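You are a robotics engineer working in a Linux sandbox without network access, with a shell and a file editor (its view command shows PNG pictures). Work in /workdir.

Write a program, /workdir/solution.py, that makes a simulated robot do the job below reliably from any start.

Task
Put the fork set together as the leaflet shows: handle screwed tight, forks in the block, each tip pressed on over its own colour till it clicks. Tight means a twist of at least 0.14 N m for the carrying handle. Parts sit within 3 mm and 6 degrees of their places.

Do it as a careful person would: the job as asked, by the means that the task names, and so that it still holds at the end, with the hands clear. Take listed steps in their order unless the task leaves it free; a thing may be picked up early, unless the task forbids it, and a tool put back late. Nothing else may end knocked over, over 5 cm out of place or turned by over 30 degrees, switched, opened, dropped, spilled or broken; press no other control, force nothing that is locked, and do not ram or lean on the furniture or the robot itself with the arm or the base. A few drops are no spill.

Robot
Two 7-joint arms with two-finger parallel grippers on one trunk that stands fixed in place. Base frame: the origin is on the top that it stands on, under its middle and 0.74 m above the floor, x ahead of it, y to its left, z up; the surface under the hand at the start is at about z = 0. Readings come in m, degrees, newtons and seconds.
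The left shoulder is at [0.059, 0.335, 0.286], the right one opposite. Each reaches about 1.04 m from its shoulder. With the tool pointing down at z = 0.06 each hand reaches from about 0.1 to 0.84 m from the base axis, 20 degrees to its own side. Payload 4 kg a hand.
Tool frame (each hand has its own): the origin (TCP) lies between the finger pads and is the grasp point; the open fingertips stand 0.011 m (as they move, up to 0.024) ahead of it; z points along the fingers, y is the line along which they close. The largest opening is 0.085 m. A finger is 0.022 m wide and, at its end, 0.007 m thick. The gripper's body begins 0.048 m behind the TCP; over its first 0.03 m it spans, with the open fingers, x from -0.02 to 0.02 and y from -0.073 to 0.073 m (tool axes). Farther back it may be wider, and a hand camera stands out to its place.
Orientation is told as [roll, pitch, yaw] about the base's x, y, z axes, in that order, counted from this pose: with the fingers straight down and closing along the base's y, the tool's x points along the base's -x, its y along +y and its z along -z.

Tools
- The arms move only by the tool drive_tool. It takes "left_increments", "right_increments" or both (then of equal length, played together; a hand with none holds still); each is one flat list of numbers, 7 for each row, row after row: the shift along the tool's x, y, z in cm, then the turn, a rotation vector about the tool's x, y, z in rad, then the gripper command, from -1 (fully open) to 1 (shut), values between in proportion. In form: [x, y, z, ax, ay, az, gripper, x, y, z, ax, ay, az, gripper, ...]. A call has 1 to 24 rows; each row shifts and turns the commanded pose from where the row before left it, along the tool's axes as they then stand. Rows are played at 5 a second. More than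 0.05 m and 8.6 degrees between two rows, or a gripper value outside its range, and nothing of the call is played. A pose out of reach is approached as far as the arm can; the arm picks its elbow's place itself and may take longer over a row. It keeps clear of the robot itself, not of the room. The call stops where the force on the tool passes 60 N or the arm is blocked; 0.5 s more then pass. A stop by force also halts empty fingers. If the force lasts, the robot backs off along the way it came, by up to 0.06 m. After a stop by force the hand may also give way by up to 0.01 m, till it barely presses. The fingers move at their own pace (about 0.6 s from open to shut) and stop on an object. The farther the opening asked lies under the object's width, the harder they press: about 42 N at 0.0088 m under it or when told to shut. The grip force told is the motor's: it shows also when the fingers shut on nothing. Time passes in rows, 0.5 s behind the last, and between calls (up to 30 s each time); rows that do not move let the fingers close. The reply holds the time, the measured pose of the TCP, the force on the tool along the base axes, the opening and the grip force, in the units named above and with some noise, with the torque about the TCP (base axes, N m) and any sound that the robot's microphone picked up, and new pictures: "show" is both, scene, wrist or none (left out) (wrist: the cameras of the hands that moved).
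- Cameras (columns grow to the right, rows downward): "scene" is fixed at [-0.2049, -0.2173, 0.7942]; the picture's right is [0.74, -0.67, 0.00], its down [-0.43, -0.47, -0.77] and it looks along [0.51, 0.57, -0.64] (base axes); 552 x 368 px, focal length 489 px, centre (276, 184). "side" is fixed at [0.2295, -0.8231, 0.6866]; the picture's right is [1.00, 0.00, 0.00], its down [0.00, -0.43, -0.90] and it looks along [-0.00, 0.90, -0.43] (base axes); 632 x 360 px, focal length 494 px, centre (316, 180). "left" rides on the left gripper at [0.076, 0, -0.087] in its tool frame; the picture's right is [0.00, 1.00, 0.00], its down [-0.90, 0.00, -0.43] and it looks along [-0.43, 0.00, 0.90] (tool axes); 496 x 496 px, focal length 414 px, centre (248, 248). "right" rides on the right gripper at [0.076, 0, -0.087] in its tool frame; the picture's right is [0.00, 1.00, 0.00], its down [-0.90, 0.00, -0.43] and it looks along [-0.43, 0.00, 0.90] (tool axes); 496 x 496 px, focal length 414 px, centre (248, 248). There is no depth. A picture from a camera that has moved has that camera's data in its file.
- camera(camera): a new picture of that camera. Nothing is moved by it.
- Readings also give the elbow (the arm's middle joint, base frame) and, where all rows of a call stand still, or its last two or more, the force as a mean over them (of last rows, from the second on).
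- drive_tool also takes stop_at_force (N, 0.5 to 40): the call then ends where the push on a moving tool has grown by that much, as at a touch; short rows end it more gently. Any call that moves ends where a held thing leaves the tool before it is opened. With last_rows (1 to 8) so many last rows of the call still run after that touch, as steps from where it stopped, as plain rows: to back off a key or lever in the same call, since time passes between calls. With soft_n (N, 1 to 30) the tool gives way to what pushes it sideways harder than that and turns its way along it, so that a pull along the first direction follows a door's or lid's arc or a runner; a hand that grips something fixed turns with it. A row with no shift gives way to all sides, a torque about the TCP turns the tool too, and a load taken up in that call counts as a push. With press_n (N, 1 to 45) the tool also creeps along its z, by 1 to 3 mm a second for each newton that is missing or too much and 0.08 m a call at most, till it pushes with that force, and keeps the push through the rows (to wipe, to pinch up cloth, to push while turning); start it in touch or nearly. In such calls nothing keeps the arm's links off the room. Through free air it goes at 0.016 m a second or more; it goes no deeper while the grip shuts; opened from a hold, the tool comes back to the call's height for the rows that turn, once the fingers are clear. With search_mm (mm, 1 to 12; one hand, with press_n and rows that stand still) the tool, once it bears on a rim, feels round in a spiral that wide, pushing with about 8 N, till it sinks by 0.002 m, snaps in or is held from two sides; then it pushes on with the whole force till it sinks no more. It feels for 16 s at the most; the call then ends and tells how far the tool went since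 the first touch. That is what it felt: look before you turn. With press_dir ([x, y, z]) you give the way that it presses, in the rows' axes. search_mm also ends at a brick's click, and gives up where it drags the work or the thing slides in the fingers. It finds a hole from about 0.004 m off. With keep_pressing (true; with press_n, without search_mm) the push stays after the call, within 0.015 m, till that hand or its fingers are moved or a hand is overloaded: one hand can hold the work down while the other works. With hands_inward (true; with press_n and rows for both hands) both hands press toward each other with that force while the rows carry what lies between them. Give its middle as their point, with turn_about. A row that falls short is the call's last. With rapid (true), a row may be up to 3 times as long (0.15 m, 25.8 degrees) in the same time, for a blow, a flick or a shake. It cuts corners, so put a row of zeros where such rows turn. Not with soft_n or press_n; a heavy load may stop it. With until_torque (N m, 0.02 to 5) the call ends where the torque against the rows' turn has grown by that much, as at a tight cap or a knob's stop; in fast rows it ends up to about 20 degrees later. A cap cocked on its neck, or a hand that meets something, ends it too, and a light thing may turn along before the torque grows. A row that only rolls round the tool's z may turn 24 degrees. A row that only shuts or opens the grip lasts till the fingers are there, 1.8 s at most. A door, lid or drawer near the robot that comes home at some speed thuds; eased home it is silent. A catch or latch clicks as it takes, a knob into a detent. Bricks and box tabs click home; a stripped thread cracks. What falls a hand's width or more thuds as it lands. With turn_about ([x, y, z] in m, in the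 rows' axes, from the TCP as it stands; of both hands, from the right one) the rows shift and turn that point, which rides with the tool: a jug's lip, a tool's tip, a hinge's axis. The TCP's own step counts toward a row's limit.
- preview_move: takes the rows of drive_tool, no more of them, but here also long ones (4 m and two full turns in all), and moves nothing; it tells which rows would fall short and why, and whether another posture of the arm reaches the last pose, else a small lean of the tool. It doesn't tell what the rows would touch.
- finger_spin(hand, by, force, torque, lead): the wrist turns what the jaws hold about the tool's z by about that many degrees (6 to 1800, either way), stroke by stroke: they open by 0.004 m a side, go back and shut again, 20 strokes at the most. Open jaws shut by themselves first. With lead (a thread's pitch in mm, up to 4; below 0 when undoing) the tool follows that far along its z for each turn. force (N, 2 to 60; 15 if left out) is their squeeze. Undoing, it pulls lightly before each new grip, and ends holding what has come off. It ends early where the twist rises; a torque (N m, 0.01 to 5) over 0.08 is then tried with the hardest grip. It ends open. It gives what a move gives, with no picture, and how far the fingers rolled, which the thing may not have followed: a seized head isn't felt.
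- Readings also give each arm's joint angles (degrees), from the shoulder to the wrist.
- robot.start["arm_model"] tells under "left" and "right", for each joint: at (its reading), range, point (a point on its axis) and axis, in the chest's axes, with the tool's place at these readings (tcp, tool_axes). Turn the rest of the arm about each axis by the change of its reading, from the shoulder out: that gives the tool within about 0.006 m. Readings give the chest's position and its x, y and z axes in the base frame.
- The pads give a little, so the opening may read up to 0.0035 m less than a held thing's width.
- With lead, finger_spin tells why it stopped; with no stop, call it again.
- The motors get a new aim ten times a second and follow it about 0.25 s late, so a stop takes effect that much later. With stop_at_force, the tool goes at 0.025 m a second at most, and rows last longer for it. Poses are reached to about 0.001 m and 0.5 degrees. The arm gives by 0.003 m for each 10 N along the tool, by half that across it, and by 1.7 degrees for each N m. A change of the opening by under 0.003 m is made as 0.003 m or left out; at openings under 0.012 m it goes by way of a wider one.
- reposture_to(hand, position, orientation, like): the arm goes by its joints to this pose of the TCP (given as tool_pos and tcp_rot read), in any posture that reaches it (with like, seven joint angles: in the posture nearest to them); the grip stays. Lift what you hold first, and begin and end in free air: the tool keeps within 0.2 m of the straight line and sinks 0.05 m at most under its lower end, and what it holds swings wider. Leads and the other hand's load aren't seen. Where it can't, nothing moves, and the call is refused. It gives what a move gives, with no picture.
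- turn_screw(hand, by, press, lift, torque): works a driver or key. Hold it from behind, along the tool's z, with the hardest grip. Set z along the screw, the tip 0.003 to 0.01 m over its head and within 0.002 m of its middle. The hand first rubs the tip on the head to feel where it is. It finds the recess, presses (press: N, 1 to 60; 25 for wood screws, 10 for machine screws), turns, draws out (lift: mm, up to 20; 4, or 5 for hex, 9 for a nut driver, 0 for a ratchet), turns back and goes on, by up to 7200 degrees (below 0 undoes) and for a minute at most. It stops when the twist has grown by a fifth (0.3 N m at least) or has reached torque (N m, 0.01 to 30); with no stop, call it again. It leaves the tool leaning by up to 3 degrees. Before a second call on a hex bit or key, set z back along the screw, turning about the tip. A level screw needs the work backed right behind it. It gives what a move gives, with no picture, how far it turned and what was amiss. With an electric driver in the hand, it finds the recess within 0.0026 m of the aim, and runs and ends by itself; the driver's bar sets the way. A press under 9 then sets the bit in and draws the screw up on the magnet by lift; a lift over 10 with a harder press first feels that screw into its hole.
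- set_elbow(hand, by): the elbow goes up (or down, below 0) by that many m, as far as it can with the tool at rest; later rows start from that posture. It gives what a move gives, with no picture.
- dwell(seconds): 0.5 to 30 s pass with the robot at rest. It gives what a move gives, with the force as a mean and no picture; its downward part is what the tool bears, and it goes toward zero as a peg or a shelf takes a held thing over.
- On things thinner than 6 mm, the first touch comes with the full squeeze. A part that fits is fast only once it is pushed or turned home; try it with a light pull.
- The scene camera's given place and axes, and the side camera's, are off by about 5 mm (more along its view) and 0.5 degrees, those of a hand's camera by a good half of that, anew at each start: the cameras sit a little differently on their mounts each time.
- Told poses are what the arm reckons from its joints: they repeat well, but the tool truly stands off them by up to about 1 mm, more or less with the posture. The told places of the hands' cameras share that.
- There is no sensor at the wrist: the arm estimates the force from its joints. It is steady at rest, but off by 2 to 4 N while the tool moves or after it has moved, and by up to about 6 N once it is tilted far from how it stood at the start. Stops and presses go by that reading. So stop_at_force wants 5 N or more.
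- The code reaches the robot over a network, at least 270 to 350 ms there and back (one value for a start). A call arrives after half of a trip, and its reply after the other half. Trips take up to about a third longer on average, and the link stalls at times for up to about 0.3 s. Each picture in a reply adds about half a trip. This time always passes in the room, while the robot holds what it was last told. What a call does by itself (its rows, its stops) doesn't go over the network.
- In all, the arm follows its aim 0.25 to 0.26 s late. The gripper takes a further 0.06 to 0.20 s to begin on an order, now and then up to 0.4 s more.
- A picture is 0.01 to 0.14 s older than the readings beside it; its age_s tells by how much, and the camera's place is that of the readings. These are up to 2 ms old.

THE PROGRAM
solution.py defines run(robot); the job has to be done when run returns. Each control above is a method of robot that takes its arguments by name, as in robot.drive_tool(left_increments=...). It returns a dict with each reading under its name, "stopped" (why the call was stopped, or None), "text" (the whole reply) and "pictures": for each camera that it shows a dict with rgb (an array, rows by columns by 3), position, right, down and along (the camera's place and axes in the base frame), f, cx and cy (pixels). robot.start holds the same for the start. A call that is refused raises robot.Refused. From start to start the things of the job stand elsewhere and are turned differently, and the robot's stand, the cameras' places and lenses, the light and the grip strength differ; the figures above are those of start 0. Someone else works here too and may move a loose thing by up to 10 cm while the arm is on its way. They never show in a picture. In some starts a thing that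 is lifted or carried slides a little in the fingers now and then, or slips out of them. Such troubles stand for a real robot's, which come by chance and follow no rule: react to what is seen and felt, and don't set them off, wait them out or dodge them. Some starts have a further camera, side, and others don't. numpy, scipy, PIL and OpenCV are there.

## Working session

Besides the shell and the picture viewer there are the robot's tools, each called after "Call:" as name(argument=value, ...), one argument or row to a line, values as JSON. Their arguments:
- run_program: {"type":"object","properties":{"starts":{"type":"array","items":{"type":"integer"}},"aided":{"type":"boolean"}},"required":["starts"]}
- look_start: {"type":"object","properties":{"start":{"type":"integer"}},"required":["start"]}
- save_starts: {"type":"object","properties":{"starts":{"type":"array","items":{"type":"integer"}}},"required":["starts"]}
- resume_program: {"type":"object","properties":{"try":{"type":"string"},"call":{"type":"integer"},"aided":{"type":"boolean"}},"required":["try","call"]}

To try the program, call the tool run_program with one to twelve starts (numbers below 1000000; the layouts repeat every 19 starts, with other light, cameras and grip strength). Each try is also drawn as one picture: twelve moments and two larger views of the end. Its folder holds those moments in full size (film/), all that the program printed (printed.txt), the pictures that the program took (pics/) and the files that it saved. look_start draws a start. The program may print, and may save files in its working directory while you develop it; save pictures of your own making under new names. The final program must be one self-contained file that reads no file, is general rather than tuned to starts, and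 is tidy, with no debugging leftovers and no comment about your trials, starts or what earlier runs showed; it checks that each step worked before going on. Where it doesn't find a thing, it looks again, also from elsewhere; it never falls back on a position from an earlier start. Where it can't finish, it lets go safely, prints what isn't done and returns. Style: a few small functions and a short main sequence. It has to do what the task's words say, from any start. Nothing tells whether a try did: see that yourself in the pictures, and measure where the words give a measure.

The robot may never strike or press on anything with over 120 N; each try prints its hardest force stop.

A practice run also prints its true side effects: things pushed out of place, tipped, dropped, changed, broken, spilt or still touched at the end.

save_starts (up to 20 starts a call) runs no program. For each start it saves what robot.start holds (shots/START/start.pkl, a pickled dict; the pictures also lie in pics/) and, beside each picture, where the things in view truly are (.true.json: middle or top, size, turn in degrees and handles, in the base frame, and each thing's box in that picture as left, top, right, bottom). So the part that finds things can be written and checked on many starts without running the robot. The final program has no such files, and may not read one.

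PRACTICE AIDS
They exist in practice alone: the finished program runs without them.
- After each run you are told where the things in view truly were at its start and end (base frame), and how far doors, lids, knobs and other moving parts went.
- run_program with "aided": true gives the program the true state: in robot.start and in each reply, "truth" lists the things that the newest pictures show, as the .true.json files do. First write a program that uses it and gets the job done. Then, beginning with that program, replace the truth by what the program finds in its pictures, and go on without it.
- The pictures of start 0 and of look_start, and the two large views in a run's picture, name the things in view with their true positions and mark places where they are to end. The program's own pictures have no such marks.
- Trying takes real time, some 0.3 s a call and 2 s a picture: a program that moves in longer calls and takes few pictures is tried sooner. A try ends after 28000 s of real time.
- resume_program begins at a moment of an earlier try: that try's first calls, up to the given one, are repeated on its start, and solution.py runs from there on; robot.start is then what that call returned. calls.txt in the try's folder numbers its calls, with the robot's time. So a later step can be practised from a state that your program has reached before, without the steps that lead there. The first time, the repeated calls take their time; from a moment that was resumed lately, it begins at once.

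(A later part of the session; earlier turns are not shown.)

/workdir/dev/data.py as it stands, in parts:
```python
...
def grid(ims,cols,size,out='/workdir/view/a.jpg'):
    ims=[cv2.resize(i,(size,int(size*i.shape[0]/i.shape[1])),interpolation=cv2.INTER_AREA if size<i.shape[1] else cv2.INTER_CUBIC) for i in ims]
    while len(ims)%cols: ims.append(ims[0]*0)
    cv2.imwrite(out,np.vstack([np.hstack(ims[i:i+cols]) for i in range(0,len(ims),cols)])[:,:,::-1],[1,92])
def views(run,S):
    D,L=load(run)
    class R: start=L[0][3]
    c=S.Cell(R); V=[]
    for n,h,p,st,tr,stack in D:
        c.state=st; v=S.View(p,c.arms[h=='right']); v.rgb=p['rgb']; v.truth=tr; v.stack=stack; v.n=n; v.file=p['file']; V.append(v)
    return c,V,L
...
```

```bash
cd /workdir && cat src/e_job.py && cat dev/hook.py dev/build.sh dev/data.py
```

```text
# ---------------------------------------------------------------- finding things

def scan(cell, tilt=0):
    """Pictures of the whole work space from high up."""
    views = []
    for x, y in ((0.22, 0.32), (0.43, 0.32), (0.43, 0.59), (0.22, 0.59),
                 (0.22, 0.05), (0.43, 0.05), (0.43, -0.22), (0.22, -0.22)):
        if y < cell.edges[Y] + 0.05:
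            try:
                views.append(cell.look(cell.arms[y < 0], (x, y, 0), 0.46, tilt))
            except Trouble as trouble:
                print(f"No picture of x = {x}, y = {y}: {trouble}")
    return views


def measure_block(cell, arm, views=()):
    """Finds the block precisely, and with it how the hand's camera sits on its mount."""
    close = []
    for tilt in (0, 30, 30):
        close.append(cell.look(arm, cell.block[:3, 3], 0.31, tilt, unlike=close))
    arm.block, arm.mount = calibrate(close + [view for view in views if view.arm is arm], cell.block, cell.colours)
    return close


def survey(cell):
    views = []
    for tilt in (0, 15, 30):
        views += scan(cell, tilt)
        if find_block(views):
            break
    else:
        raise Trouble("the block is not in sight")
    cell.block, cell.colours = find_block(views)
    for arm in cell.arms[::-1] if cell.block[Y, 3] < 0.1 else cell.arms[:1]:
        views += measure_block(cell, arm, views)
        cell.block = arm.block
    for view in views:
        cell.floor.add(view)
    cell.fixtures = [(cell.block, *box, 0) for box in BLOCK]
    for foot, side in product(cell.floor.leaflets(), (0, 1)):
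        ridge = foot @ turn(Y, LEAFLET_LEAN) @ shift(z=LEAFLET_LENGTH) @ turn(Y, -side * LEAFLET_LEAN)
        cell.fixtures.append((ridge, (0, -LEAFLET_WIDTH / 2, -LEAFLET_LENGTH), (0.05, LEAFLET_WIDTH / 2, 0), 0))
    cell.notice(views)


def locate(cell, kind):
    """A loose part of a kind: the uppermost, or else the farthest to the right."""
    for tilt in (0, 30, None):
        parts = [part for part in cell.loose if part.name == kind.name]
        if parts:
            return min(parts, key=lambda part: part.middle[Y] - (part.middle[Z] > kind.rests[0] + 0.007))
        if tilt is not None:
            cell.notice(scan(cell, tilt))
    raise Trouble(f"no loose {kind.name} is in sight")


def look_closer(cell, arm, part):
    """A close picture of a part and the part as it lies there; it is sought nearby if it has been moved."""
    for span, tilt in ((0.28, 0), (0.42, 15), (0.28, 15)):
        view = cell.look(arm, part.middle, span, tilt)
        known = [old for old in cell.loose if old.name == part.name and old is not part]
        seen = [new for new in cell.notice([view]) if new.name == part.name
                and all(norm(new.middle - old.middle) > 0.015 for old in known)]
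        cell.loose = [old for old in cell.loose if old is not part]
        if seen:
            was, part = part, min(seen, key=lambda new: norm(new.middle - part.middle))
            if span < 0.3 and norm(part.middle - was.middle) < 0.05:
                return view, part
    raise Trouble(f"the {part.name} is no longer where it was")


def settle(views, part):
    """The precise pose of a loose part, set level or upright on what it rests on."""
    part, share = fit(views, part, (0.004, 0.004, 0.004, 0.1, 0.1, 0))
    axis, middle = part.pose[:3, Z], part.middle
    if len(part.pieces) == 1:
        part, share = fit(views, part.at(shift(*middle[:2])), (0.003, 0.003, 0, 0, 0, 0), (2, 1))
    elif abs(axis[Z]) < 0.07 and abs(middle[Z] - part.rests[0]) < 0.004:
        level = shift(*middle[:2], part.rests[0]) @ turn(Z, np.degrees(np.arctan2(axis[Y], axis[X]))) @ turn(Y, 90)
        level = level @ shift(z=-np.mean(part.pieces[0][2:]))
        part, share = fit(views, part.at(level), (0, 0.003, 0.003, 0.05, 0, 0), (2, 1))
    if share < 0.5:
        raise Trouble(f"the {part.name} is not seen well")
    return part


# ---------------------------------------------------------------- taking and placing

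SPINS = turn(Z, np.arange(0, 360, 10))


def grips(kind):
    """Tool poses in a part's frame and how much less each is liked, the best first."""
    heights, leans, depths = kind.grips
    height, lean, side, depth = combinations(heights, leans, (1, -1), depths)
    costs = np.abs(height - heights[0]) * 60 + np.abs(lean - leans[0]) / 60 + (depth - depths[0]) * 60
    poses = shift(z=height) @ turn(Y, lean * side) @ DOWN @ shift(z=-depth)
    return [(costs[k], poses[k]) for k in np.argsort(costs) if lean[k] or side[k] > 0]


def taking(grasps):
    return np.stack([grasps @ shift(z=-0.06), grasps, shift(z=0.02) @ grasps @ shift(z=-0.02)], 1)


def placing(seats, kind):
    return np.stack([shift(z=kind.lead + 0.014) @ seats, seats, seats @ shift(z=-0.05)], 1)


def clutter(cell, part, grasps):
    """How much the fingertips would come down on something other than bare table."""
    tips = carry(grasps, lattice(*finger_boxes(part.width + SPARE)[0][:2], 0.004) * np.array([[[1, 1, 1]], [[1, -1, 1]]])[:, None])
    covered = ~cell.floor.is_bare(tips)
    return sum(weight * (covered & (tips[..., Z] < height)).any((0, 2)) for height, weight in ((0.012, 1), (0.032, 0.5)))


def options(cell, arm, part, place):
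    """The grasps with which an arm can both take a part and set it in its place, and their costs."""
    planner, found, best = cell.planner(arm, without=part, alone=True), [], np.inf
    planner.hand = hand_spheres(part.width + SPARE)
    for cost, grip in grips(part):
        if cost > best:
            break
        grasps = part.pose @ SPINS @ grip
        grasps = grasps[grasps[:, Z, Z] < -0.4]
        grasps = grasps[np.isfinite(planner.costs(taking(grasps)))]
        if len(grasps):
            first, second = np.sort(planner.costs(placing(place @ SPINS @ grip, part)))[:2]
            costs = cost + min(second, first + 1) + clutter(cell, part, grasps) + np.abs(grasps[:, Z, Y])
            found += zip(costs, grasps)
            best = min(best, np.min(costs + planner.costs(taking(grasps))))
    return best, [(cost, grasp) for cost, grasp in found if np.isfinite(cost)]


def fetch(cell, kind, place):
    """Picks up a part that is to go to a place in the block's frame; gives the arm and the part in its hand."""
    part = locate(cell, kind)
    arm = min(cell.arms, key=lambda arm: options(cell, arm, part, cell.block @ place)[0]
              + 0.3 * arm.parked + 0.5 * (arm.block is None))
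    if arm.block is None:
        measure_block(cell, arm)
    view, part = look_closer(cell, arm, part)
    _, found = options(cell, arm, part, arm.block @ place)
    if not found:
        raise Trouble(f"the {part.name} can't be gripped where it lies")
    costs, grasps = map(np.array, zip(*found))
    arm.opening = part.width + SPARE
    grip = inv(part.pose) @ cell.travel(arm, taking(grasps), costs, without=part)[1]
    seen = settle([view, cell.snap(arm)], part)
    grasp = min(seen.pose @ SPINS @ grip, key=lambda pose: norm(pose - arm.pose))
    if norm(step_between(grasp, part.pose @ grip)[:3]) > 0.012:
        raise Trouble(f"the {part.name} has moved")
    arm.go(grasp @ shift(z=-0.03))
    arm.feel(grasp, 9)
    held = seen.at(inv(arm.pose) @ seen.pose)
    arm.jaws(0)
    arm.go(taking(grasp[None])[0, 2])
    if not arm.holds(held):
        raise Trouble(f"the {part.name} is not in the hand")
    cell.loose.remove(part)
    return arm, between_pads(held)


def between_pads(held):
    """A held part as the shut jaws set it: with its axis in their middle plane."""
    x, _, z = held.pose[:3, 3]
    return held.at(shift(x, 0, z) @ turn(Y, np.degrees(np.arctan2(held.pose[X, Z], held.pose[Z, Z]))))


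def set_down(cell, arm, held, place):
    """Lowers a held part into its place, lets go and draws the hand back."""
    cell.snap(arm)
    above, seat, away = cell.travel(arm, placing(arm.block @ place @ SPINS @ inv(held.pose), held), held=held)
    cell.snap(arm)
    arm.go(above)
    arm.feel(shift(z=-0.004) @ seat)
    height = arm.pose[Z, 3] - seat[Z, 3]
    print("   height", round(height * 1e3, 1), arm.reading("wrist_force"))
    arm.jaws(held.width + SPARE)
    arm.follow([away], 0.02)
    cell.fitted.append(held.at(cell.block @ place))


def over(cell, arm, place, opening, heights):
    """Takes this hand or else the other straight over a place; gives the arm and its poses at some heights there."""
    plans = place @ SPINS[:, None] @ shift(z=heights) @ DOWN
    if cell.planner(arm, alone=True).costs(cell.block @ plans).min() > 1.5:
        arm = cell.other(arm)
    cell.park(cell.other(arm))
    arm.opening = opening
    return arm, cell.travel(arm, arm.block @ plans, np.abs(arm.solve(arm.block @ plans[:, 0])[:, 6]) / 400)


def fit_handle(cell):
    arm, held = fetch(cell, HANDLE, shift())
    set_down(cell, arm, held, shift())
    arm, (above, on) = over(cell, arm, shift(), 0.055, (0.16, 0.117))
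    cell.snap(arm)
    arm.go(on)
    for _ in range(4):
        reply = cell.call("finger_spin", hand=arm.name, by=720, lead=1, torque=0.2)
        print("   spin", reply["t"], reply["fingers rolled"], reply["strokes"], reply["stopped"])
        if reply["stopped"]:
            break
    arm.play([np.zeros(6)])
    arm.follow([shift(z=0.05) @ arm.pose])


def fit_fork(cell, hole):
    arm, held = fetch(cell, FORK, shift(y=HOLES[hole]))
    set_down(cell, arm, held, shift(y=HOLES[hole]))


def fit_tip(cell, hole):
    place = shift(0, HOLES[hole], 0.085)
    arm, held = fetch(cell, TIPS[cell.colours[hole]], place)
    cell.heard = ""
    set_down(cell, arm, held, place)
    arm, (above, on) = over(cell, arm, place, 0, (0.062, 0.046))
    arm.go(on)
    for force in (35, 45):
        if "snap" not in cell.heard:
            arm.play([np.zeros(6)] * 8, press_n=force)
            print("   press", force, arm.pose[Z, 3], cell.heard)
    arm.go(above)


def run(robot):
    cell = Cell(robot)
    survey(cell)
    fit_handle(cell)
    for hole in (2, 1, 0, 3, 4, 5):
        fit_fork(cell, hole)
    for hole in range(6):
        fit_tip(cell, hole)
    cell.look(cell.arms[0], cell.block[:3, 3] + (0, 0, 0.07), 0.33, 45)
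    for arm in cell.arms:
        cell.park(arm)


# ================================================================ DEV HOOK
import pickle as _pk, time as _tm, traceback as _tb, sys as _sys
np.set_printoptions(precision=4, suppress=True, linewidth=190)
_LOG = []
class _Proxy:
    def __init__(s, robot):
        s._r = robot; s.start = robot.start; s.Refused = robot.Refused; s.n = 0
        if 'arm_model' not in s.start: s.start['arm_model'] = _pk.load(open('/workdir/shots/0/start.pkl', 'rb'))['arm_model']
        s._keep('start', {}, robot.start)
    def _keep(s, name, k, r):
        r = dict(r); r['pictures'] = {c: {a: b for a, b in p.items() if a != 'rgb'} for c, p in (r.get('pictures') or {}).items()}
        stack = '/'.join(f.name for f in _tb.extract_stack() if f.name[0] not in '<_' and f.filename == __file__ and f.name not in ('run', 'call', 'play', 'f'))
        _LOG.append((s.n, name, k, r, stack))
    def __getattr__(s, name):
        def f(**k):
            s.n += 1
            try: r = getattr(s._r, name)(**k)
            except s.Refused as e: print(f'  [{s.n}] REFUSED', name, e); raise
            s._keep(name, k, r)
            if r.get('stopped') and 'as much as was asked' not in r['stopped'] or r.get('heard'):
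                print(f'  [{s.n} t={r.get("t")}] {_LOG[-1][4]} STOP', r.get('stopped'), 'HEARD', r.get('heard'))
            return r
        return f
def _wrap(owner, name):
    def deco(g):
        old = owner[name] if isinstance(owner, dict) else getattr(owner, name)
        def _new(*a, **k): return g(old, *a, **k)
        if isinstance(owner, dict): owner[name] = _new
        else: setattr(owner, name, _new)
    return deco
@_wrap(Arm, 'follow')
def _follow(old, arm, poses, *a, **k):
    way = [arm.pose]
    for p in poses: way += line(way[-1], p)
    q = arm.trace(arm.angles, way)[-1]; ok = old(arm, poses, *a, **k)
    d = norm(arm.frames(q)[2][:3, 3] - arm.frames(arm.angles)[2][:3, 3]); e = norm(step_between(arm.pose, poses[-1])[:3])
    if ok and (d > 0.015 or e > 0.003): print(f'  [{len(_LOG)-1}] DEVIATES {_LOG[-1][4]} elbow {d*1e3:.0f} tcp {e*1e3:.1f}', q.round(), arm.angles.round())
    return ok
_NAMES = {'handle': ('carrying handle', .055), 'fork': ('dipping fork', -.0175), **{c + ' tip': (c + ' fork tip', .009) for c in TIPS}}
def _truth(part):
    tr = next((l[3].get('truth') for l in _LOG[::-1] if l[1] == 'camera'), None)
    name, z = _NAMES[part.name]; c = carry(part.pose, [(0, 0, z)])[0]
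    ts = [t for t in tr or [] if t['name'] == name]
    return (min(ts, key=lambda t: norm(t['centre'] - c)), c) if ts else (None, c)
def _tag(cell=None): return f'[{len(_LOG)-1} t={next(l[3]["t"] for l in _LOG[::-1] if "t" in l[3]):.0f}]'
@_wrap(globals(), 'settle')
def _settle(old, views, part):
    p = old(views, part); t, c = _truth(p)
    print(_tag(), 'settle', p.name, c, 'axis', p.pose[:3, 2].round(2), t and ('err', ((c - t['centre']) * 1e3).round(1), t['yaw'], t['tilt']))
    return p
_HELD = {}
@_wrap(globals(), 'fetch')
def _fetch(old, cell, *a, **k):
    arm, held = old(cell, *a, **k); _HELD[arm.name] = held
    print(_tag(), 'fetched', held.name, arm.name, 'lean', round(np.degrees(np.arctan2(held.pose[0, 2], -held.pose[2, 2]))), 'roll', round(np.degrees(np.arcsin(arm.pose[2, 1]))), 'gap', arm.reading('finger_gap'), arm.reading('gripper_force'))
    return arm, held
@_wrap(Cell, 'snap')
def _snap(old, cell, arm):
    v = old(cell, arm)
    for a in cell.arms:
        if a.name in _HELD and a.holds(_HELD[a.name]):
            p = _HELD[a.name]; p = p.at(a.pose @ p.pose); t, c = _truth(p)
            if t: print('   ', _tag(), 'in hand: true-model (tool axes)', ((t['centre'] - c) @ a.pose[:3, :3] * 1e3).round(1), 'tilt', t['tilt'], round(np.degrees(np.arccos(min(p.pose[2, 2], 1)))), 'gap', a.reading('finger_gap'))
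    return v
_run = run
def run(robot):
    t0 = _tm.process_time(); _LOG.clear(); out = _sys.stdout
    if not hasattr(robot, 'fake'): _sys.stdout = open('dbg.txt', 'w', buffering=1)
    try:
        globals().get('_scenario', _run)(_Proxy(robot))
    except Exception:
        print(_tb.format_exc())
    print('cpu', round(_tm.process_time() - t0), 'calls', len(_LOG), 'pics', sum(l[1] == 'camera' for l in _LOG))
    _pk.dump(_LOG, open('log.pkl', 'wb'))
    _sys.stdout = out
#!/bin/bash
# dev/build.sh [scenario.py]  -> solution.py with dev hook;  dev/build.sh final -> clean
cd /workdir; cat src/?_*.py > dev/sol.py
if [ "$1" = final ]; then cp dev/sol.py solution.py; else cat dev/sol.py dev/hook.py $1 > solution.py; fi
import pickle,glob,cv2,numpy as np,sys
sys.path[:0]=['/workdir/dev']
np.set_printoptions(precision=3,suppress=True,linewidth=190)
def load(run):
    """[(call no, hand, picture, state, truth, stack)], log"""
    d=glob.glob(f'/workdir/runs/{run}')[0]; L=pickle.load(open(d+'/log.pkl','rb'))
    files=sorted([f for f in glob.glob(d+'/pics/*.png') if '/000_' not in f],key=lambda f:int(f.split('/')[-1].split('_')[0])); out=[]; st=None
    for n,name,k,r,stack in L:
        if name=='camera':
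            p=dict(r['pictures'][k['camera']]); f=files[len(out)]; assert k['camera'] in f
            p['rgb']=cv2.imread(f)[:,:,::-1].copy(); p['file']=f; out.append((n,k['camera'],p,st,r.get('truth'),stack))
        elif 'left_tool_pos' in r: st=r
    return out,L
def grid(ims,cols,size,out='/workdir/view/a.jpg'):
    ims=[cv2.resize(i,(size,int(size*i.shape[0]/i.shape[1])),interpolation=cv2.INTER_AREA if size<i.shape[1] else cv2.INTER_CUBIC) for i in ims]
    while len(ims)%cols: ims.append(ims[0]*0)
    cv2.imwrite(out,np.vstack([np.hstack(ims[i:i+cols]) for i in range(0,len(ims),cols)])[:,:,::-1],[1,92])
def views(run,S):
    D,L=load(run)
    class R: start=L[0][3]
    c=S.Cell(R); V=[]
    for n,h,p,st,tr,stack in D:
        c.state=st; v=S.View(p,c.arms[h=='right']); v.rgb=p['rgb']; v.truth=tr; v.stack=stack; v.n=n; v.file=p['file']; V.append(v)
    return c,V,L
def truths(V):
    return list({(t['name'],tuple(t['centre'])):t for v in V for t in v.truth or []}.values())
```

```bash
cd /workdir; for s in 0 1 3 4 5 6 8 11; do echo "== $s"; cat runs/010_start$s/printed.txt | cut -c1-220 | grep -v "^  File\|^    " | head -40; done
```

```text
== 0
  [49] DEVIATES fit_handle/fetch/measure_block/look/travel/follow elbow 6 tcp 3.1 [ 48.  36.  24.  54.  -5.  74. -24.] [ 49.  35.  22.  54.  -4.  74. -25.]
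[63 t=123] settle handle [0.3489 0.0525 0.0111] axis [-0.39  0.92  0.08] ('err', array([-1.1,  1.5, -4.9]), 113.0, 90)
Traceback (most recent call last):
<run_path>.Trouble: the handle is not in the hand

cpu 5 calls 72 pics 16
== 1
  [50] DEVIATES fit_handle/fetch/measure_block/look/travel/follow elbow 4 tcp 4.2 [ 48.  36.  24.  54.  -5.  74. -25.] [ 48.  36.  21.  54.  -4.  74. -26.]
[64 t=130] settle handle [0.2512 0.0534 0.0058] axis [-0.41  0.88  0.23] ('err', array([ -0.8,   2.4, -10.2]), 115.0, 90)
Traceback (most recent call last):
<run_path>.Trouble: the handle has moved

cpu 5 calls 65 pics 16
== 3
[51 t=94] settle handle [ 0.1845 -0.0091  0.015 ] axis [-0.49 -0.87  0.08] ('err', array([-0.5, -0.1, -1. ]), -119.0, 90)
[59 t=106] fetched handle left lean -70 roll -10 gap 0.0095 39.9
   height 11.6 [-0.4 -0.6  2.6]
  [71 t=126.0] fit_handle/over/park/travel/follow STOP None HEARD thud
  [80 t=142.2] fit_handle STOP the jaws are shut, and hold nothing HEARD None
   spin 142.2 0.0 0 the jaws are shut, and hold nothing
[90 t=166] settle fork [0.3809 0.1486 0.0172] axis [0.98 0.15 0.14] ('err', array([  0.9,  -0.4, -12.8]), -81.0, 90)
[98 t=178] fetched fork right lean -80 roll 0 gap 0.0128 39.4
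   height 126.2 [ 1.1 -2.3  1.2]
  [110 t=196.2] fit_fork/set_down/jaws STOP None HEARD thud
[120 t=222] settle fork [0.3738 0.1895 0.0185] axis [0.98 0.16 0.1 ] ('err', array([  0.8,  -0.5, -11.5]), -81.0, 90)
[127 t=232] fetched fork right lean -80 roll 0 gap 0.0128 39.3
   height 127.9 [ 0.4 -1.2  1.6]
  [137 t=251.0] fit_fork/set_down/jaws STOP None HEARD thud
Traceback (most recent call last):
<run_path>.Trouble: the fork can't be gripped where it lies

cpu 19 calls 151 pics 28
== 4
Traceback (most recent call last):
<run_path>.Trouble: the handle is no longer where it was

cpu 8 calls 74 pics 21
== 5
[49 t=98] settle handle [ 0.2006 -0.0963  0.0091] axis [-0.99 -0.09  0.11] ('err', array([-2.4, -0.3, -6.9]), -175.0, 90)
  [53] DEVIATES fit_handle/fetch/feel/follow elbow 2 tcp 3.0 [-65.  43. -13. 105.  22.  34. -98.] [-65.  43. -13. 105.  22.  35. -98.]
  [55] DEVIATES fit_handle/fetch/go/follow elbow 2 tcp 3.7 [-64.  39. -15. 104.  20.  39. -96.] [-64.  39. -14. 104.  20.  39. -96.]
[57 t=110] fetched handle left lean -80 roll 0 gap 0.0095 34.6
   height 13.7 [ 2.3 -0.4  2.6]
  [72 t=143.1] fit_handle/over/park/travel/reposture STOP None HEARD thud
  [82 t=161.3] fit_handle STOP the jaws are shut, and hold nothing HEARD None
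   spin 161.3 0.0 0 the jaws are shut, and hold nothing
Traceback (most recent call last):
<run_path>.Trouble: the fork can't be gripped where it lies

cpu 10 calls 96 pics 20
== 6
[57 t=110] settle handle [ 0.1712 -0.0161  0.016 ] axis [0.94 0.35 0.  ] ('err', array([0.2, 0.9, 0. ]), 21.0, 90)
[65 t=122] fetched handle left lean -80 roll 10 gap 0.0095 29.9
   height 5.2 [-1.3  0.1  3.2]
   spin 224.7 720.0 6 None
  [91 t=292.2] fit_handle STOP the twist at the wrist rose to the torque asked for HEARD None
   spin 292.2 700.0 7 the twist at the wrist rose to the torque asked for
Traceback (most recent call last):
<run_path>.Trouble: the fork is no longer where it was

cpu 10 calls 103 pics 20
== 8
[65 t=131] settle handle [0.2774 0.2818 0.016 ] axis [0.64 0.77 0.  ] ('err', array([ 0.4, -0.2,  0. ]), 50.0, 90)
[73 t=143] fetched handle right lean 90 roll 0 gap 0.0095 30.9
   height 2.6 [-1.9 -1.7  1.3]
   spin 242.5 720.0 6 None
  [97 t=309.8] fit_handle STOP the twist at the wrist rose to the torque asked for HEARD None
   spin 309.8 700.0 7 the twist at the wrist rose to the torque asked for
[107 t=330] settle fork [0.3636 0.5835 0.0239] axis [ 1.   -0.01  0.09] ('err', array([ 0.6, -0.5, -6.1]), -91.0, 90)
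[115 t=341] fetched fork left lean -70 roll 0 gap 0.0133 30.9
   height 126.4 [-0.4 -2.5  1.2]
  [127 t=361.4] fit_fork/set_down/jaws STOP None HEARD thud
[134 t=378] settle fork [0.3633 0.5416 0.03  ] axis [ 1.   -0.01  0.  ] ('err', array([ 0.3, -1.4, -0. ]), -91.0, 90)
[142 t=390] fetched fork left lean -80 roll -20 gap 0.0133 31.0
   height -1.0 [ 0.1 -2.5  1.1]
Traceback (most recent call last):
<run_path>.Trouble: the fork is no longer where it was

cpu 15 calls 164 pics 30
== 11
[50 t=94] settle handle [ 0.3168 -0.0097  0.016 ] axis [0.4  0.92 0.  ] ('err', array([-0.2, -0.7,  0. ]), 67.0, 90)
[58 t=106] fetched handle left lean -70 roll 10 gap 0.0096 36.8
   height 11.4 [ 3.9 -1.8  0.9]
Traceback (most recent call last):
ValueError: matmul: Input operand 0 does not have enough dimensions (has 0, gufunc core with signature (n?,k),(k,m?)->(n?,m?) requires 1)

cpu 5 calls 76 pics 15
```

View /workdir/start0/pics/000_scene.png

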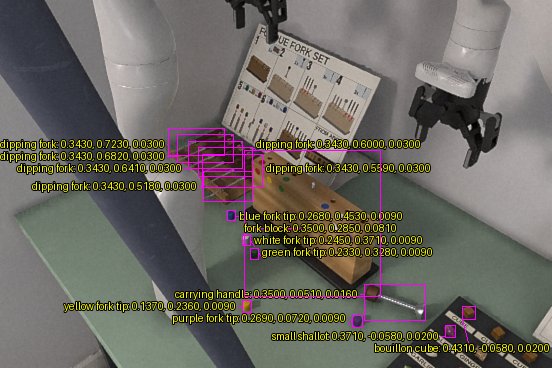

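```bash
cd /workdir && sed -i "s/if not hasattr(robot, 'fake'):/if type(robot).__name__ != 'Fake':/" dev/hook.py && grep -n "^class" dev/fake.py && cat /tmp/t5.py && cat > /tmp/a1.py <<'E'
import sys; sys.path[:0]=['/workdir/dev']
from data import *
import sol as S
ims=[]
for s in (0,3,4,6,8):
    c,V,L=views(f'010_start{s}',S)
    for v in V:
        if 'survey' not in v.stack and 'measure' not in v.stack:
            print(s,v.n,v.arm.name,v.stack); im=v.rgb.copy(); cv2.putText(im,f'{s}:{v.n}',(5,25),0,0.9,(255,255,0),2); ims.append(im)
print(len(ims))
grid(ims[:24],6,300)
E
python /tmp/a1.py
```

```text
5:class Fake:
import sys,time; sys.path[:0]=['/workdir/dev']
from data import *; import sol as S
for run in sys.argv[1:]:
    c,V,L=views(run,S); T=truths(V); t0=time.time()
    b=S.find_block(V); print(run,b[0][:3,3],b[1])
    pose,mount=S.calibrate([v for v in V if v.arm is c.arms[0]],*b); c.arms[0].mount=mount
    print(' block',pose[:3,3]*1e3,[t['centre'] for t in T if t['name']=='fork block'],'mount',S.step_between(S.MOUNT,mount)*1e3,round(time.time()-t0,1))
    f=S.Floor(); [f.add(v) for v in V]
    print(' leaflets',[(l[:2,3]+l[:2,0]*.0965,round(np.degrees(np.arctan2(l[1,0],l[0,0])))) for l in f.leaflets()],[(t['centre'],t['yaw']) for t in T if 'leaflet' in t['name']],round(time.time()-t0,1))
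    for part,name,z in [(S.HANDLE,'carrying handle',.055),(S.FORK,'dipping fork',-.0175)]+[(p,k+' fork tip',.009) for k,p in S.TIPS.items()]:
        F=S.find(V,part); tt=np.array([t['centre'] for t in T if t['name']==name]); e=[(S.carry(p.pose,[(0,0,z)])-tt) for p in F]
        print('  ',name,len(F),*[(x[np.linalg.norm(x,axis=1).argmin()]*1e3).round(1) for x in e],round(time.time()-t0,1),end=';')
    print()
0 60 right fit_handle/fetch/look_closer/look/snap
0 63 right fit_handle/fetch/snap
3 48 left fit_handle/fetch/look_closer/look/snap
3 51 left fit_handle/fetch/snap
3 61 left fit_handle/set_down/snap
3 64 left fit_handle/set_down/snap
3 76 right fit_handle/snap
3 85 right fit_fork/fetch/look_closer/look/snap
3 90 right fit_fork/fetch/snap
3 100 right fit_fork/set_down/snap
3 105 right fit_fork/set_down/snap
3 115 right fit_fork/fetch/look_closer/look/snap
3 120 right fit_fork/fetch/snap
3 129 right fit_fork/set_down/snap
3 134 right fit_fork/set_down/snap
3 142 right fit_fork/fetch/look_closer/look/snap
3 147 right fit_fork/fetch/look_closer/look/snap
3 150 right fit_fork/fetch/look_closer/look/snap
4 67 left fit_handle/fetch/look_closer/look/snap
4 70 left fit_handle/fetch/look_closer/look/snap
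4 73 left fit_handle/fetch/look_closer/look/snap
6 54 left fit_handle/fetch/look_closer/look/snap
6 57 left fit_handle/fetch/snap
6 67 left fit_handle/set_down/snap
6 72 left fit_handle/set_down/snap
6 86 right fit_handle/snap
6 96 right fit_fork/fetch/look_closer/look/snap
6 99 right fit_fork/fetch/look_closer/look/snap
6 102 right fit_fork/fetch/look_closer/look/snap
8 62 right fit_handle/fetch/look_closer/look/snap
8 65 right fit_handle/fetch/snap
8 75 right fit_handle/set_down/snap
8 80 right fit_handle/set_down/snap
8 92 left fit_handle/snap
8 102 left fit_fork/fetch/look_closer/look/snap
8 107 left fit_fork/fetch/snap
8 117 left fit_fork/set_down/snap
8 122 left fit_fork/set_down/snap
8 131 left fit_fork/fetch/look_closer/look/snap
8 134 left fit_fork/fetch/snap
8 144 left fit_fork/set_down/snap
8 147 left fit_fork/set_down/snap
8 157 left fit_fork/fetch/look_closer/look/snap
8 160 left fit_fork/fetch/look_closer/look/snap
8 163 left fit_fork/fetch/look_closer/look/snap
45
```

View /workdir/view/a.jpg

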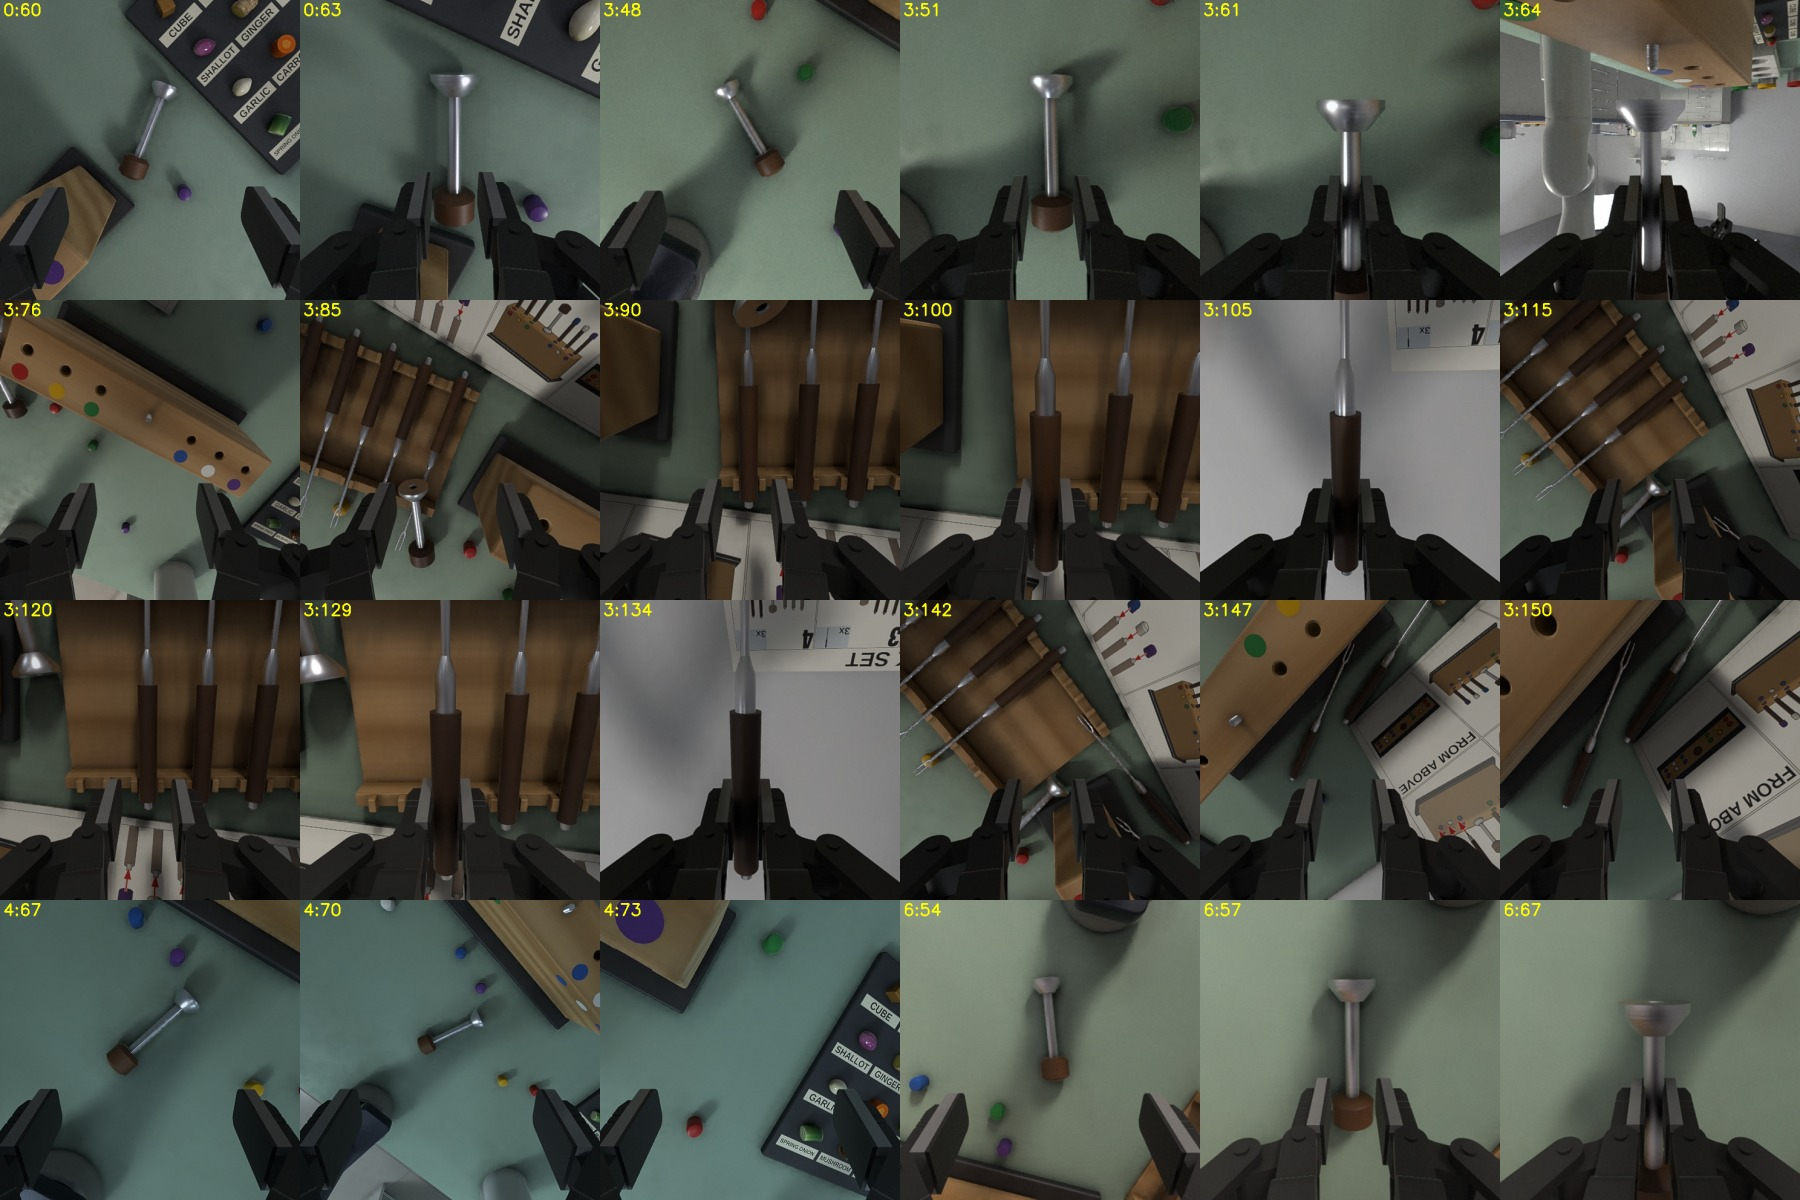

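```bash
cd /workdir && cat > /tmp/a2.py <<'E'
import sys; sys.path[:0]=['/workdir/dev']
from data import *
import sol as S
ims=[];ms=[]
for s,ns in ((4,(67,)),(6,(96,99)),(8,(157,160,107)),(3,(90,)),(0,(63,))):
    c,V,L=views(f'010_start{s}',S)
    for v in V:
        if v.n in ns:
            im=np.clip((v.rgb/255.)**0.7*300,0,255).astype(np.uint8); cv2.putText(im,f'{s}:{v.n}',(5,25),0,0.9,(255,255,0),2); ims.append(im)
            m=np.zeros_like(im)
            for k,col in (('table',(0,120,0)),('wood',(200,150,50)),('walnut',(200,0,0)),('grey',(200,200,200))): m[v.masks[k]]=col
            ms.append(m); print(s,v.n,v.arm.table_tint)
grid(ims[:4]+ms[:4]+ims[4:]+ms[4:],4,440)
E
python /tmp/a2.py
```

```text
4 67 (-0.12, -0.12)
6 96 [-0.131 -0.098]
6 99 [-0.131 -0.098]
8 107 [-0.105 -0.118]
8 157 [-0.105 -0.118]
8 160 [-0.105 -0.118]
3 90 [-0.131 -0.118]
0 63 [-0.152 -0.075]
```

View /workdir/view/a.jpg

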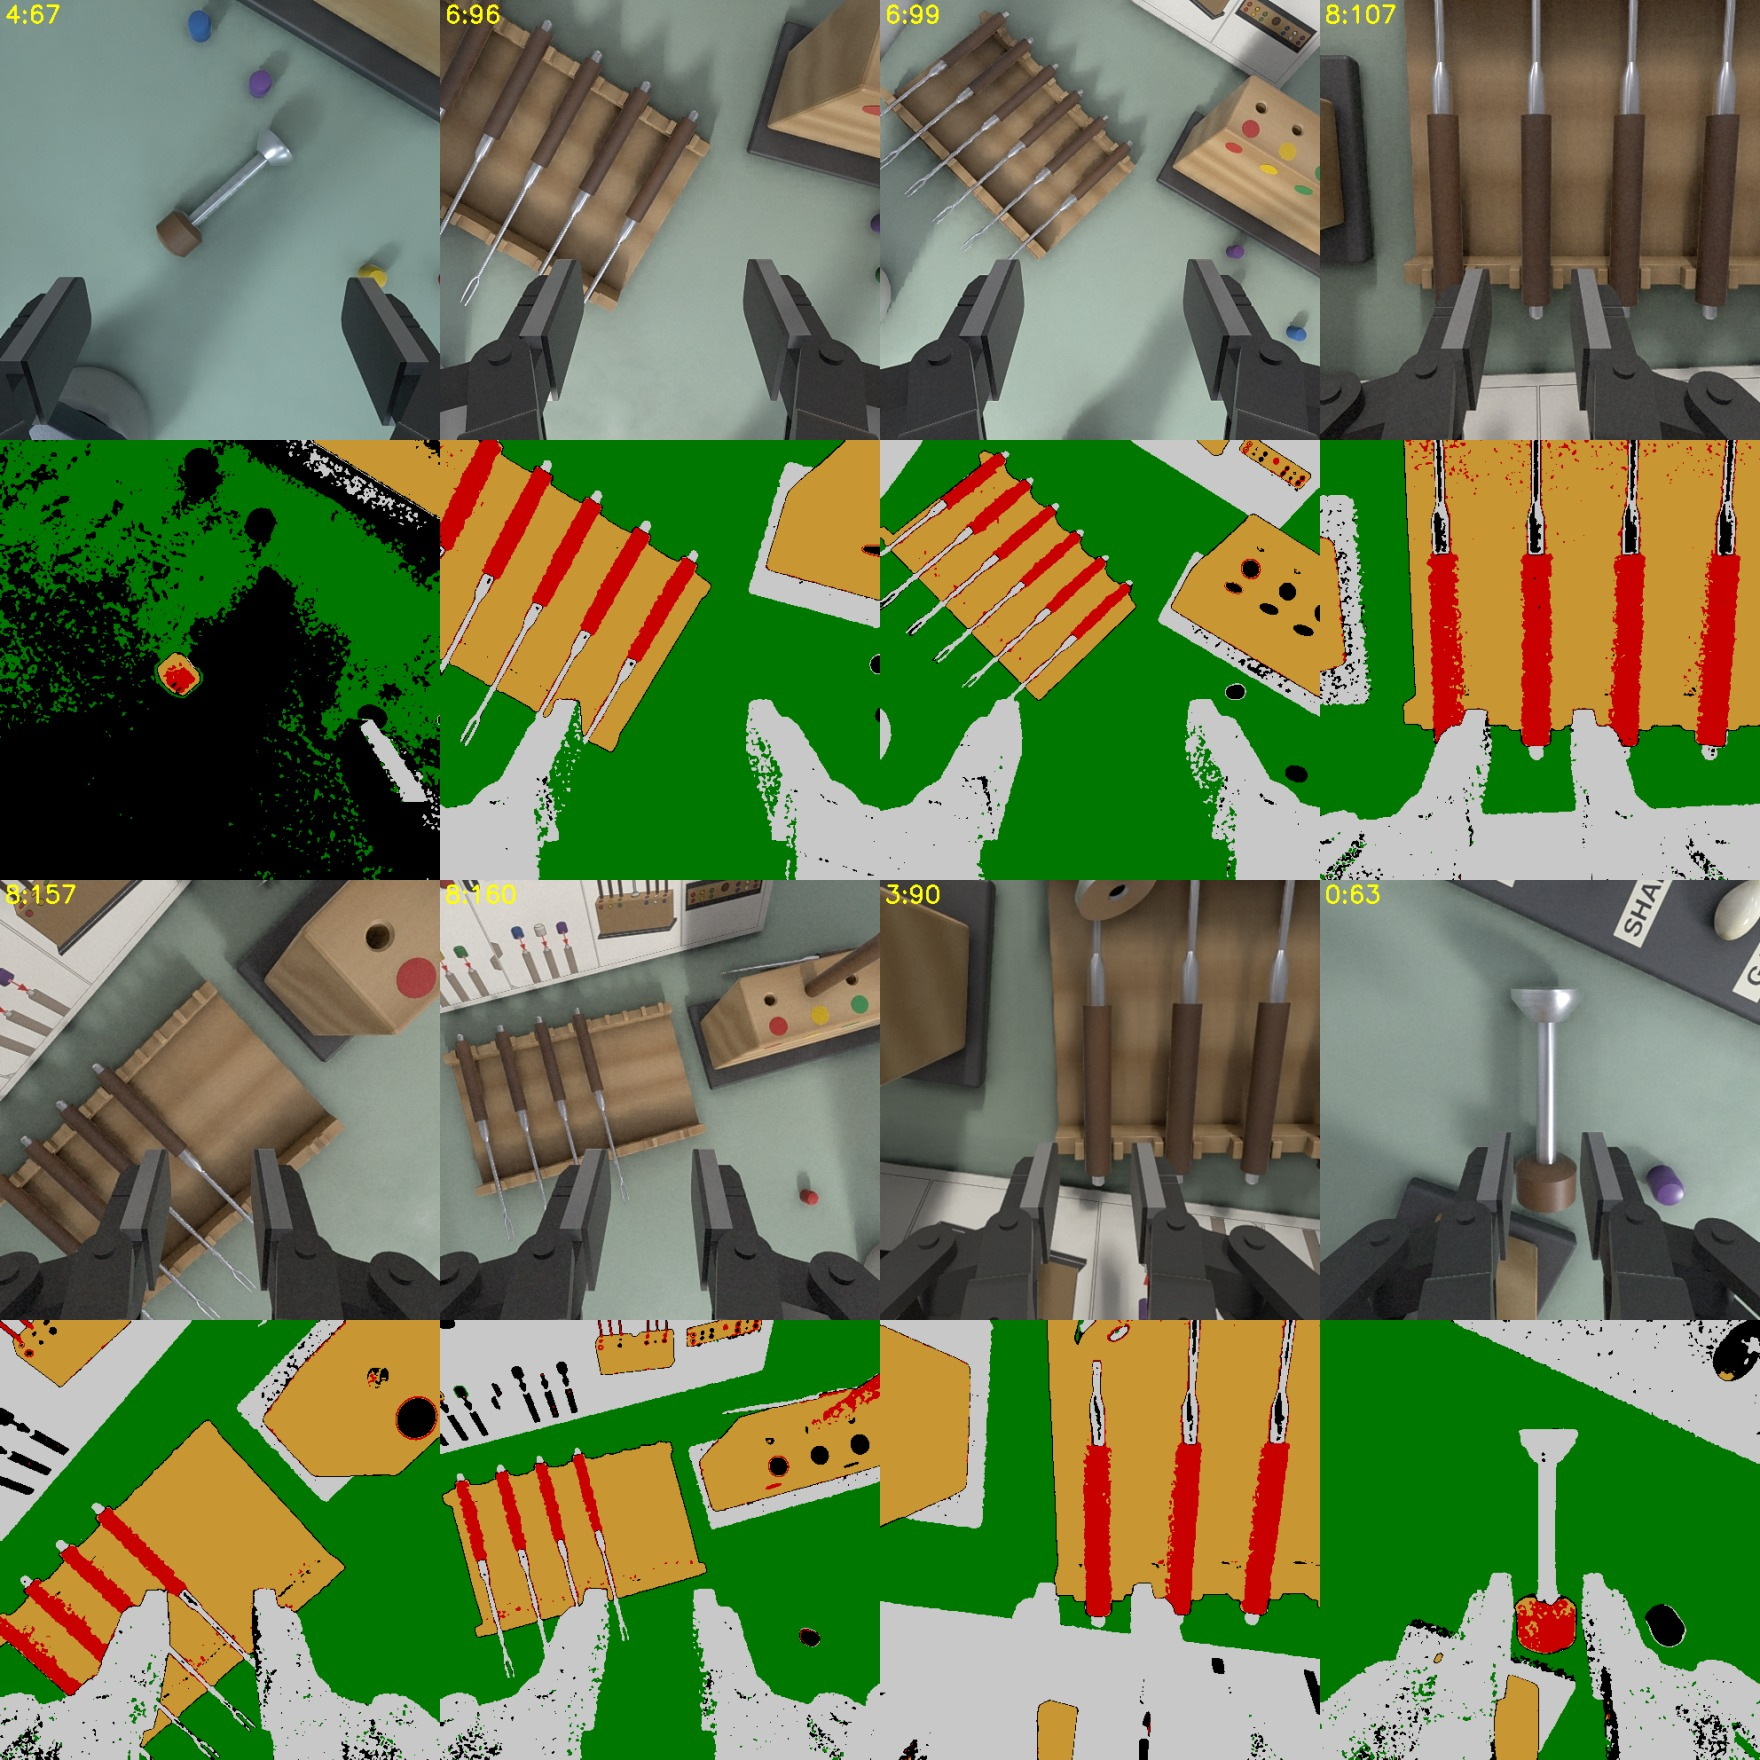

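```bash
cd /workdir && ls shots | wc -l && ls shots | sort -n | tr '\n' ' '
```

```text
20
0 1 2 3 4 5 6 7 8 9 10 11 12 13 14 15 16 17 18 19 
```

Call:
save_starts(
  starts=[100,101,102,103,104,105,106,107,108,109,110,111,112,113,114,115,116,117,118,119],
)

```text
shots/100: start.pkl, pics/000_scene.true.json, pics/000_right.true.json, pics/000_left.true.json, pics/000_side.true.json
shots/101: start.pkl, pics/000_scene.true.json, pics/000_right.true.json, pics/000_left.true.json, pics/000_side.true.json
shots/102: start.pkl, pics/000_scene.true.json, pics/000_right.true.json, pics/000_left.true.json, pics/000_side.true.json
shots/103: start.pkl, pics/000_scene.true.json, pics/000_right.true.json, pics/000_left.true.json, pics/000_side.true.json
shots/104: start.pkl, pics/000_scene.true.json, pics/000_right.true.json, pics/000_left.true.json, pics/000_side.true.json
shots/105: start.pkl, pics/000_scene.true.json, pics/000_right.true.json, pics/000_left.true.json, pics/000_side.true.json
shots/106: start.pkl, pics/000_scene.true.json, pics/000_right.true.json, pics/000_left.true.json, pics/000_side.true.json
shots/107: start.pkl, pics/000_scene.true.json, pics/000_right.true.json, pics/000_left.true.json, pics/000_side.true.json
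shots/108: start.pkl, pics/000_scene.true.json, pics/000_right.true.json, pics/000_left.true.json, pics/000_side.true.json
shots/109: start.pkl, pics/000_scene.true.json, pics/000_right.true.json, pics/000_left.true.json, pics/000_side.true.json
shots/110: start.pkl, pics/000_scene.true.json, pics/000_right.true.json, pics/000_left.true.json, pics/000_side.true.json
shots/111: start.pkl, pics/000_scene.true.json, pics/000_right.true.json, pics/000_left.true.json, pics/000_side.true.json
shots/112: start.pkl, pics/000_scene.true.json, pics/000_right.true.json, pics/000_left.true.json, pics/000_side.true.json
shots/113: start.pkl, pics/000_scene.true.json, pics/000_right.true.json, pics/000_left.true.json, pics/000_side.true.json
shots/114: start.pkl, pics/000_scene.true.json, pics/000_right.true.json, pics/000_left.true.json, pics/000_side.true.json
shots/115: start.pkl, pics/000_scene.true.json, pics/000_right.true.json, pics/000_left.true.json, pics/000_side.true.json
shots/116: start.pkl, pics/000_scene.true.json, pics/000_right.true.json, pics/000_left.true.json, pics/000_side.true.json
shots/117: start.pkl, pics/000_scene.true.json, pics/000_right.true.json, pics/000_left.true.json, pics/000_side.true.json
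shots/118: start.pkl, pics/000_scene.true.json, pics/000_right.true.json, pics/000_left.true.json, pics/000_side.true.json
shots/119: start.pkl, pics/000_scene.true.json, pics/000_right.true.json, pics/000_left.true.json, pics/000_side.true.json
```

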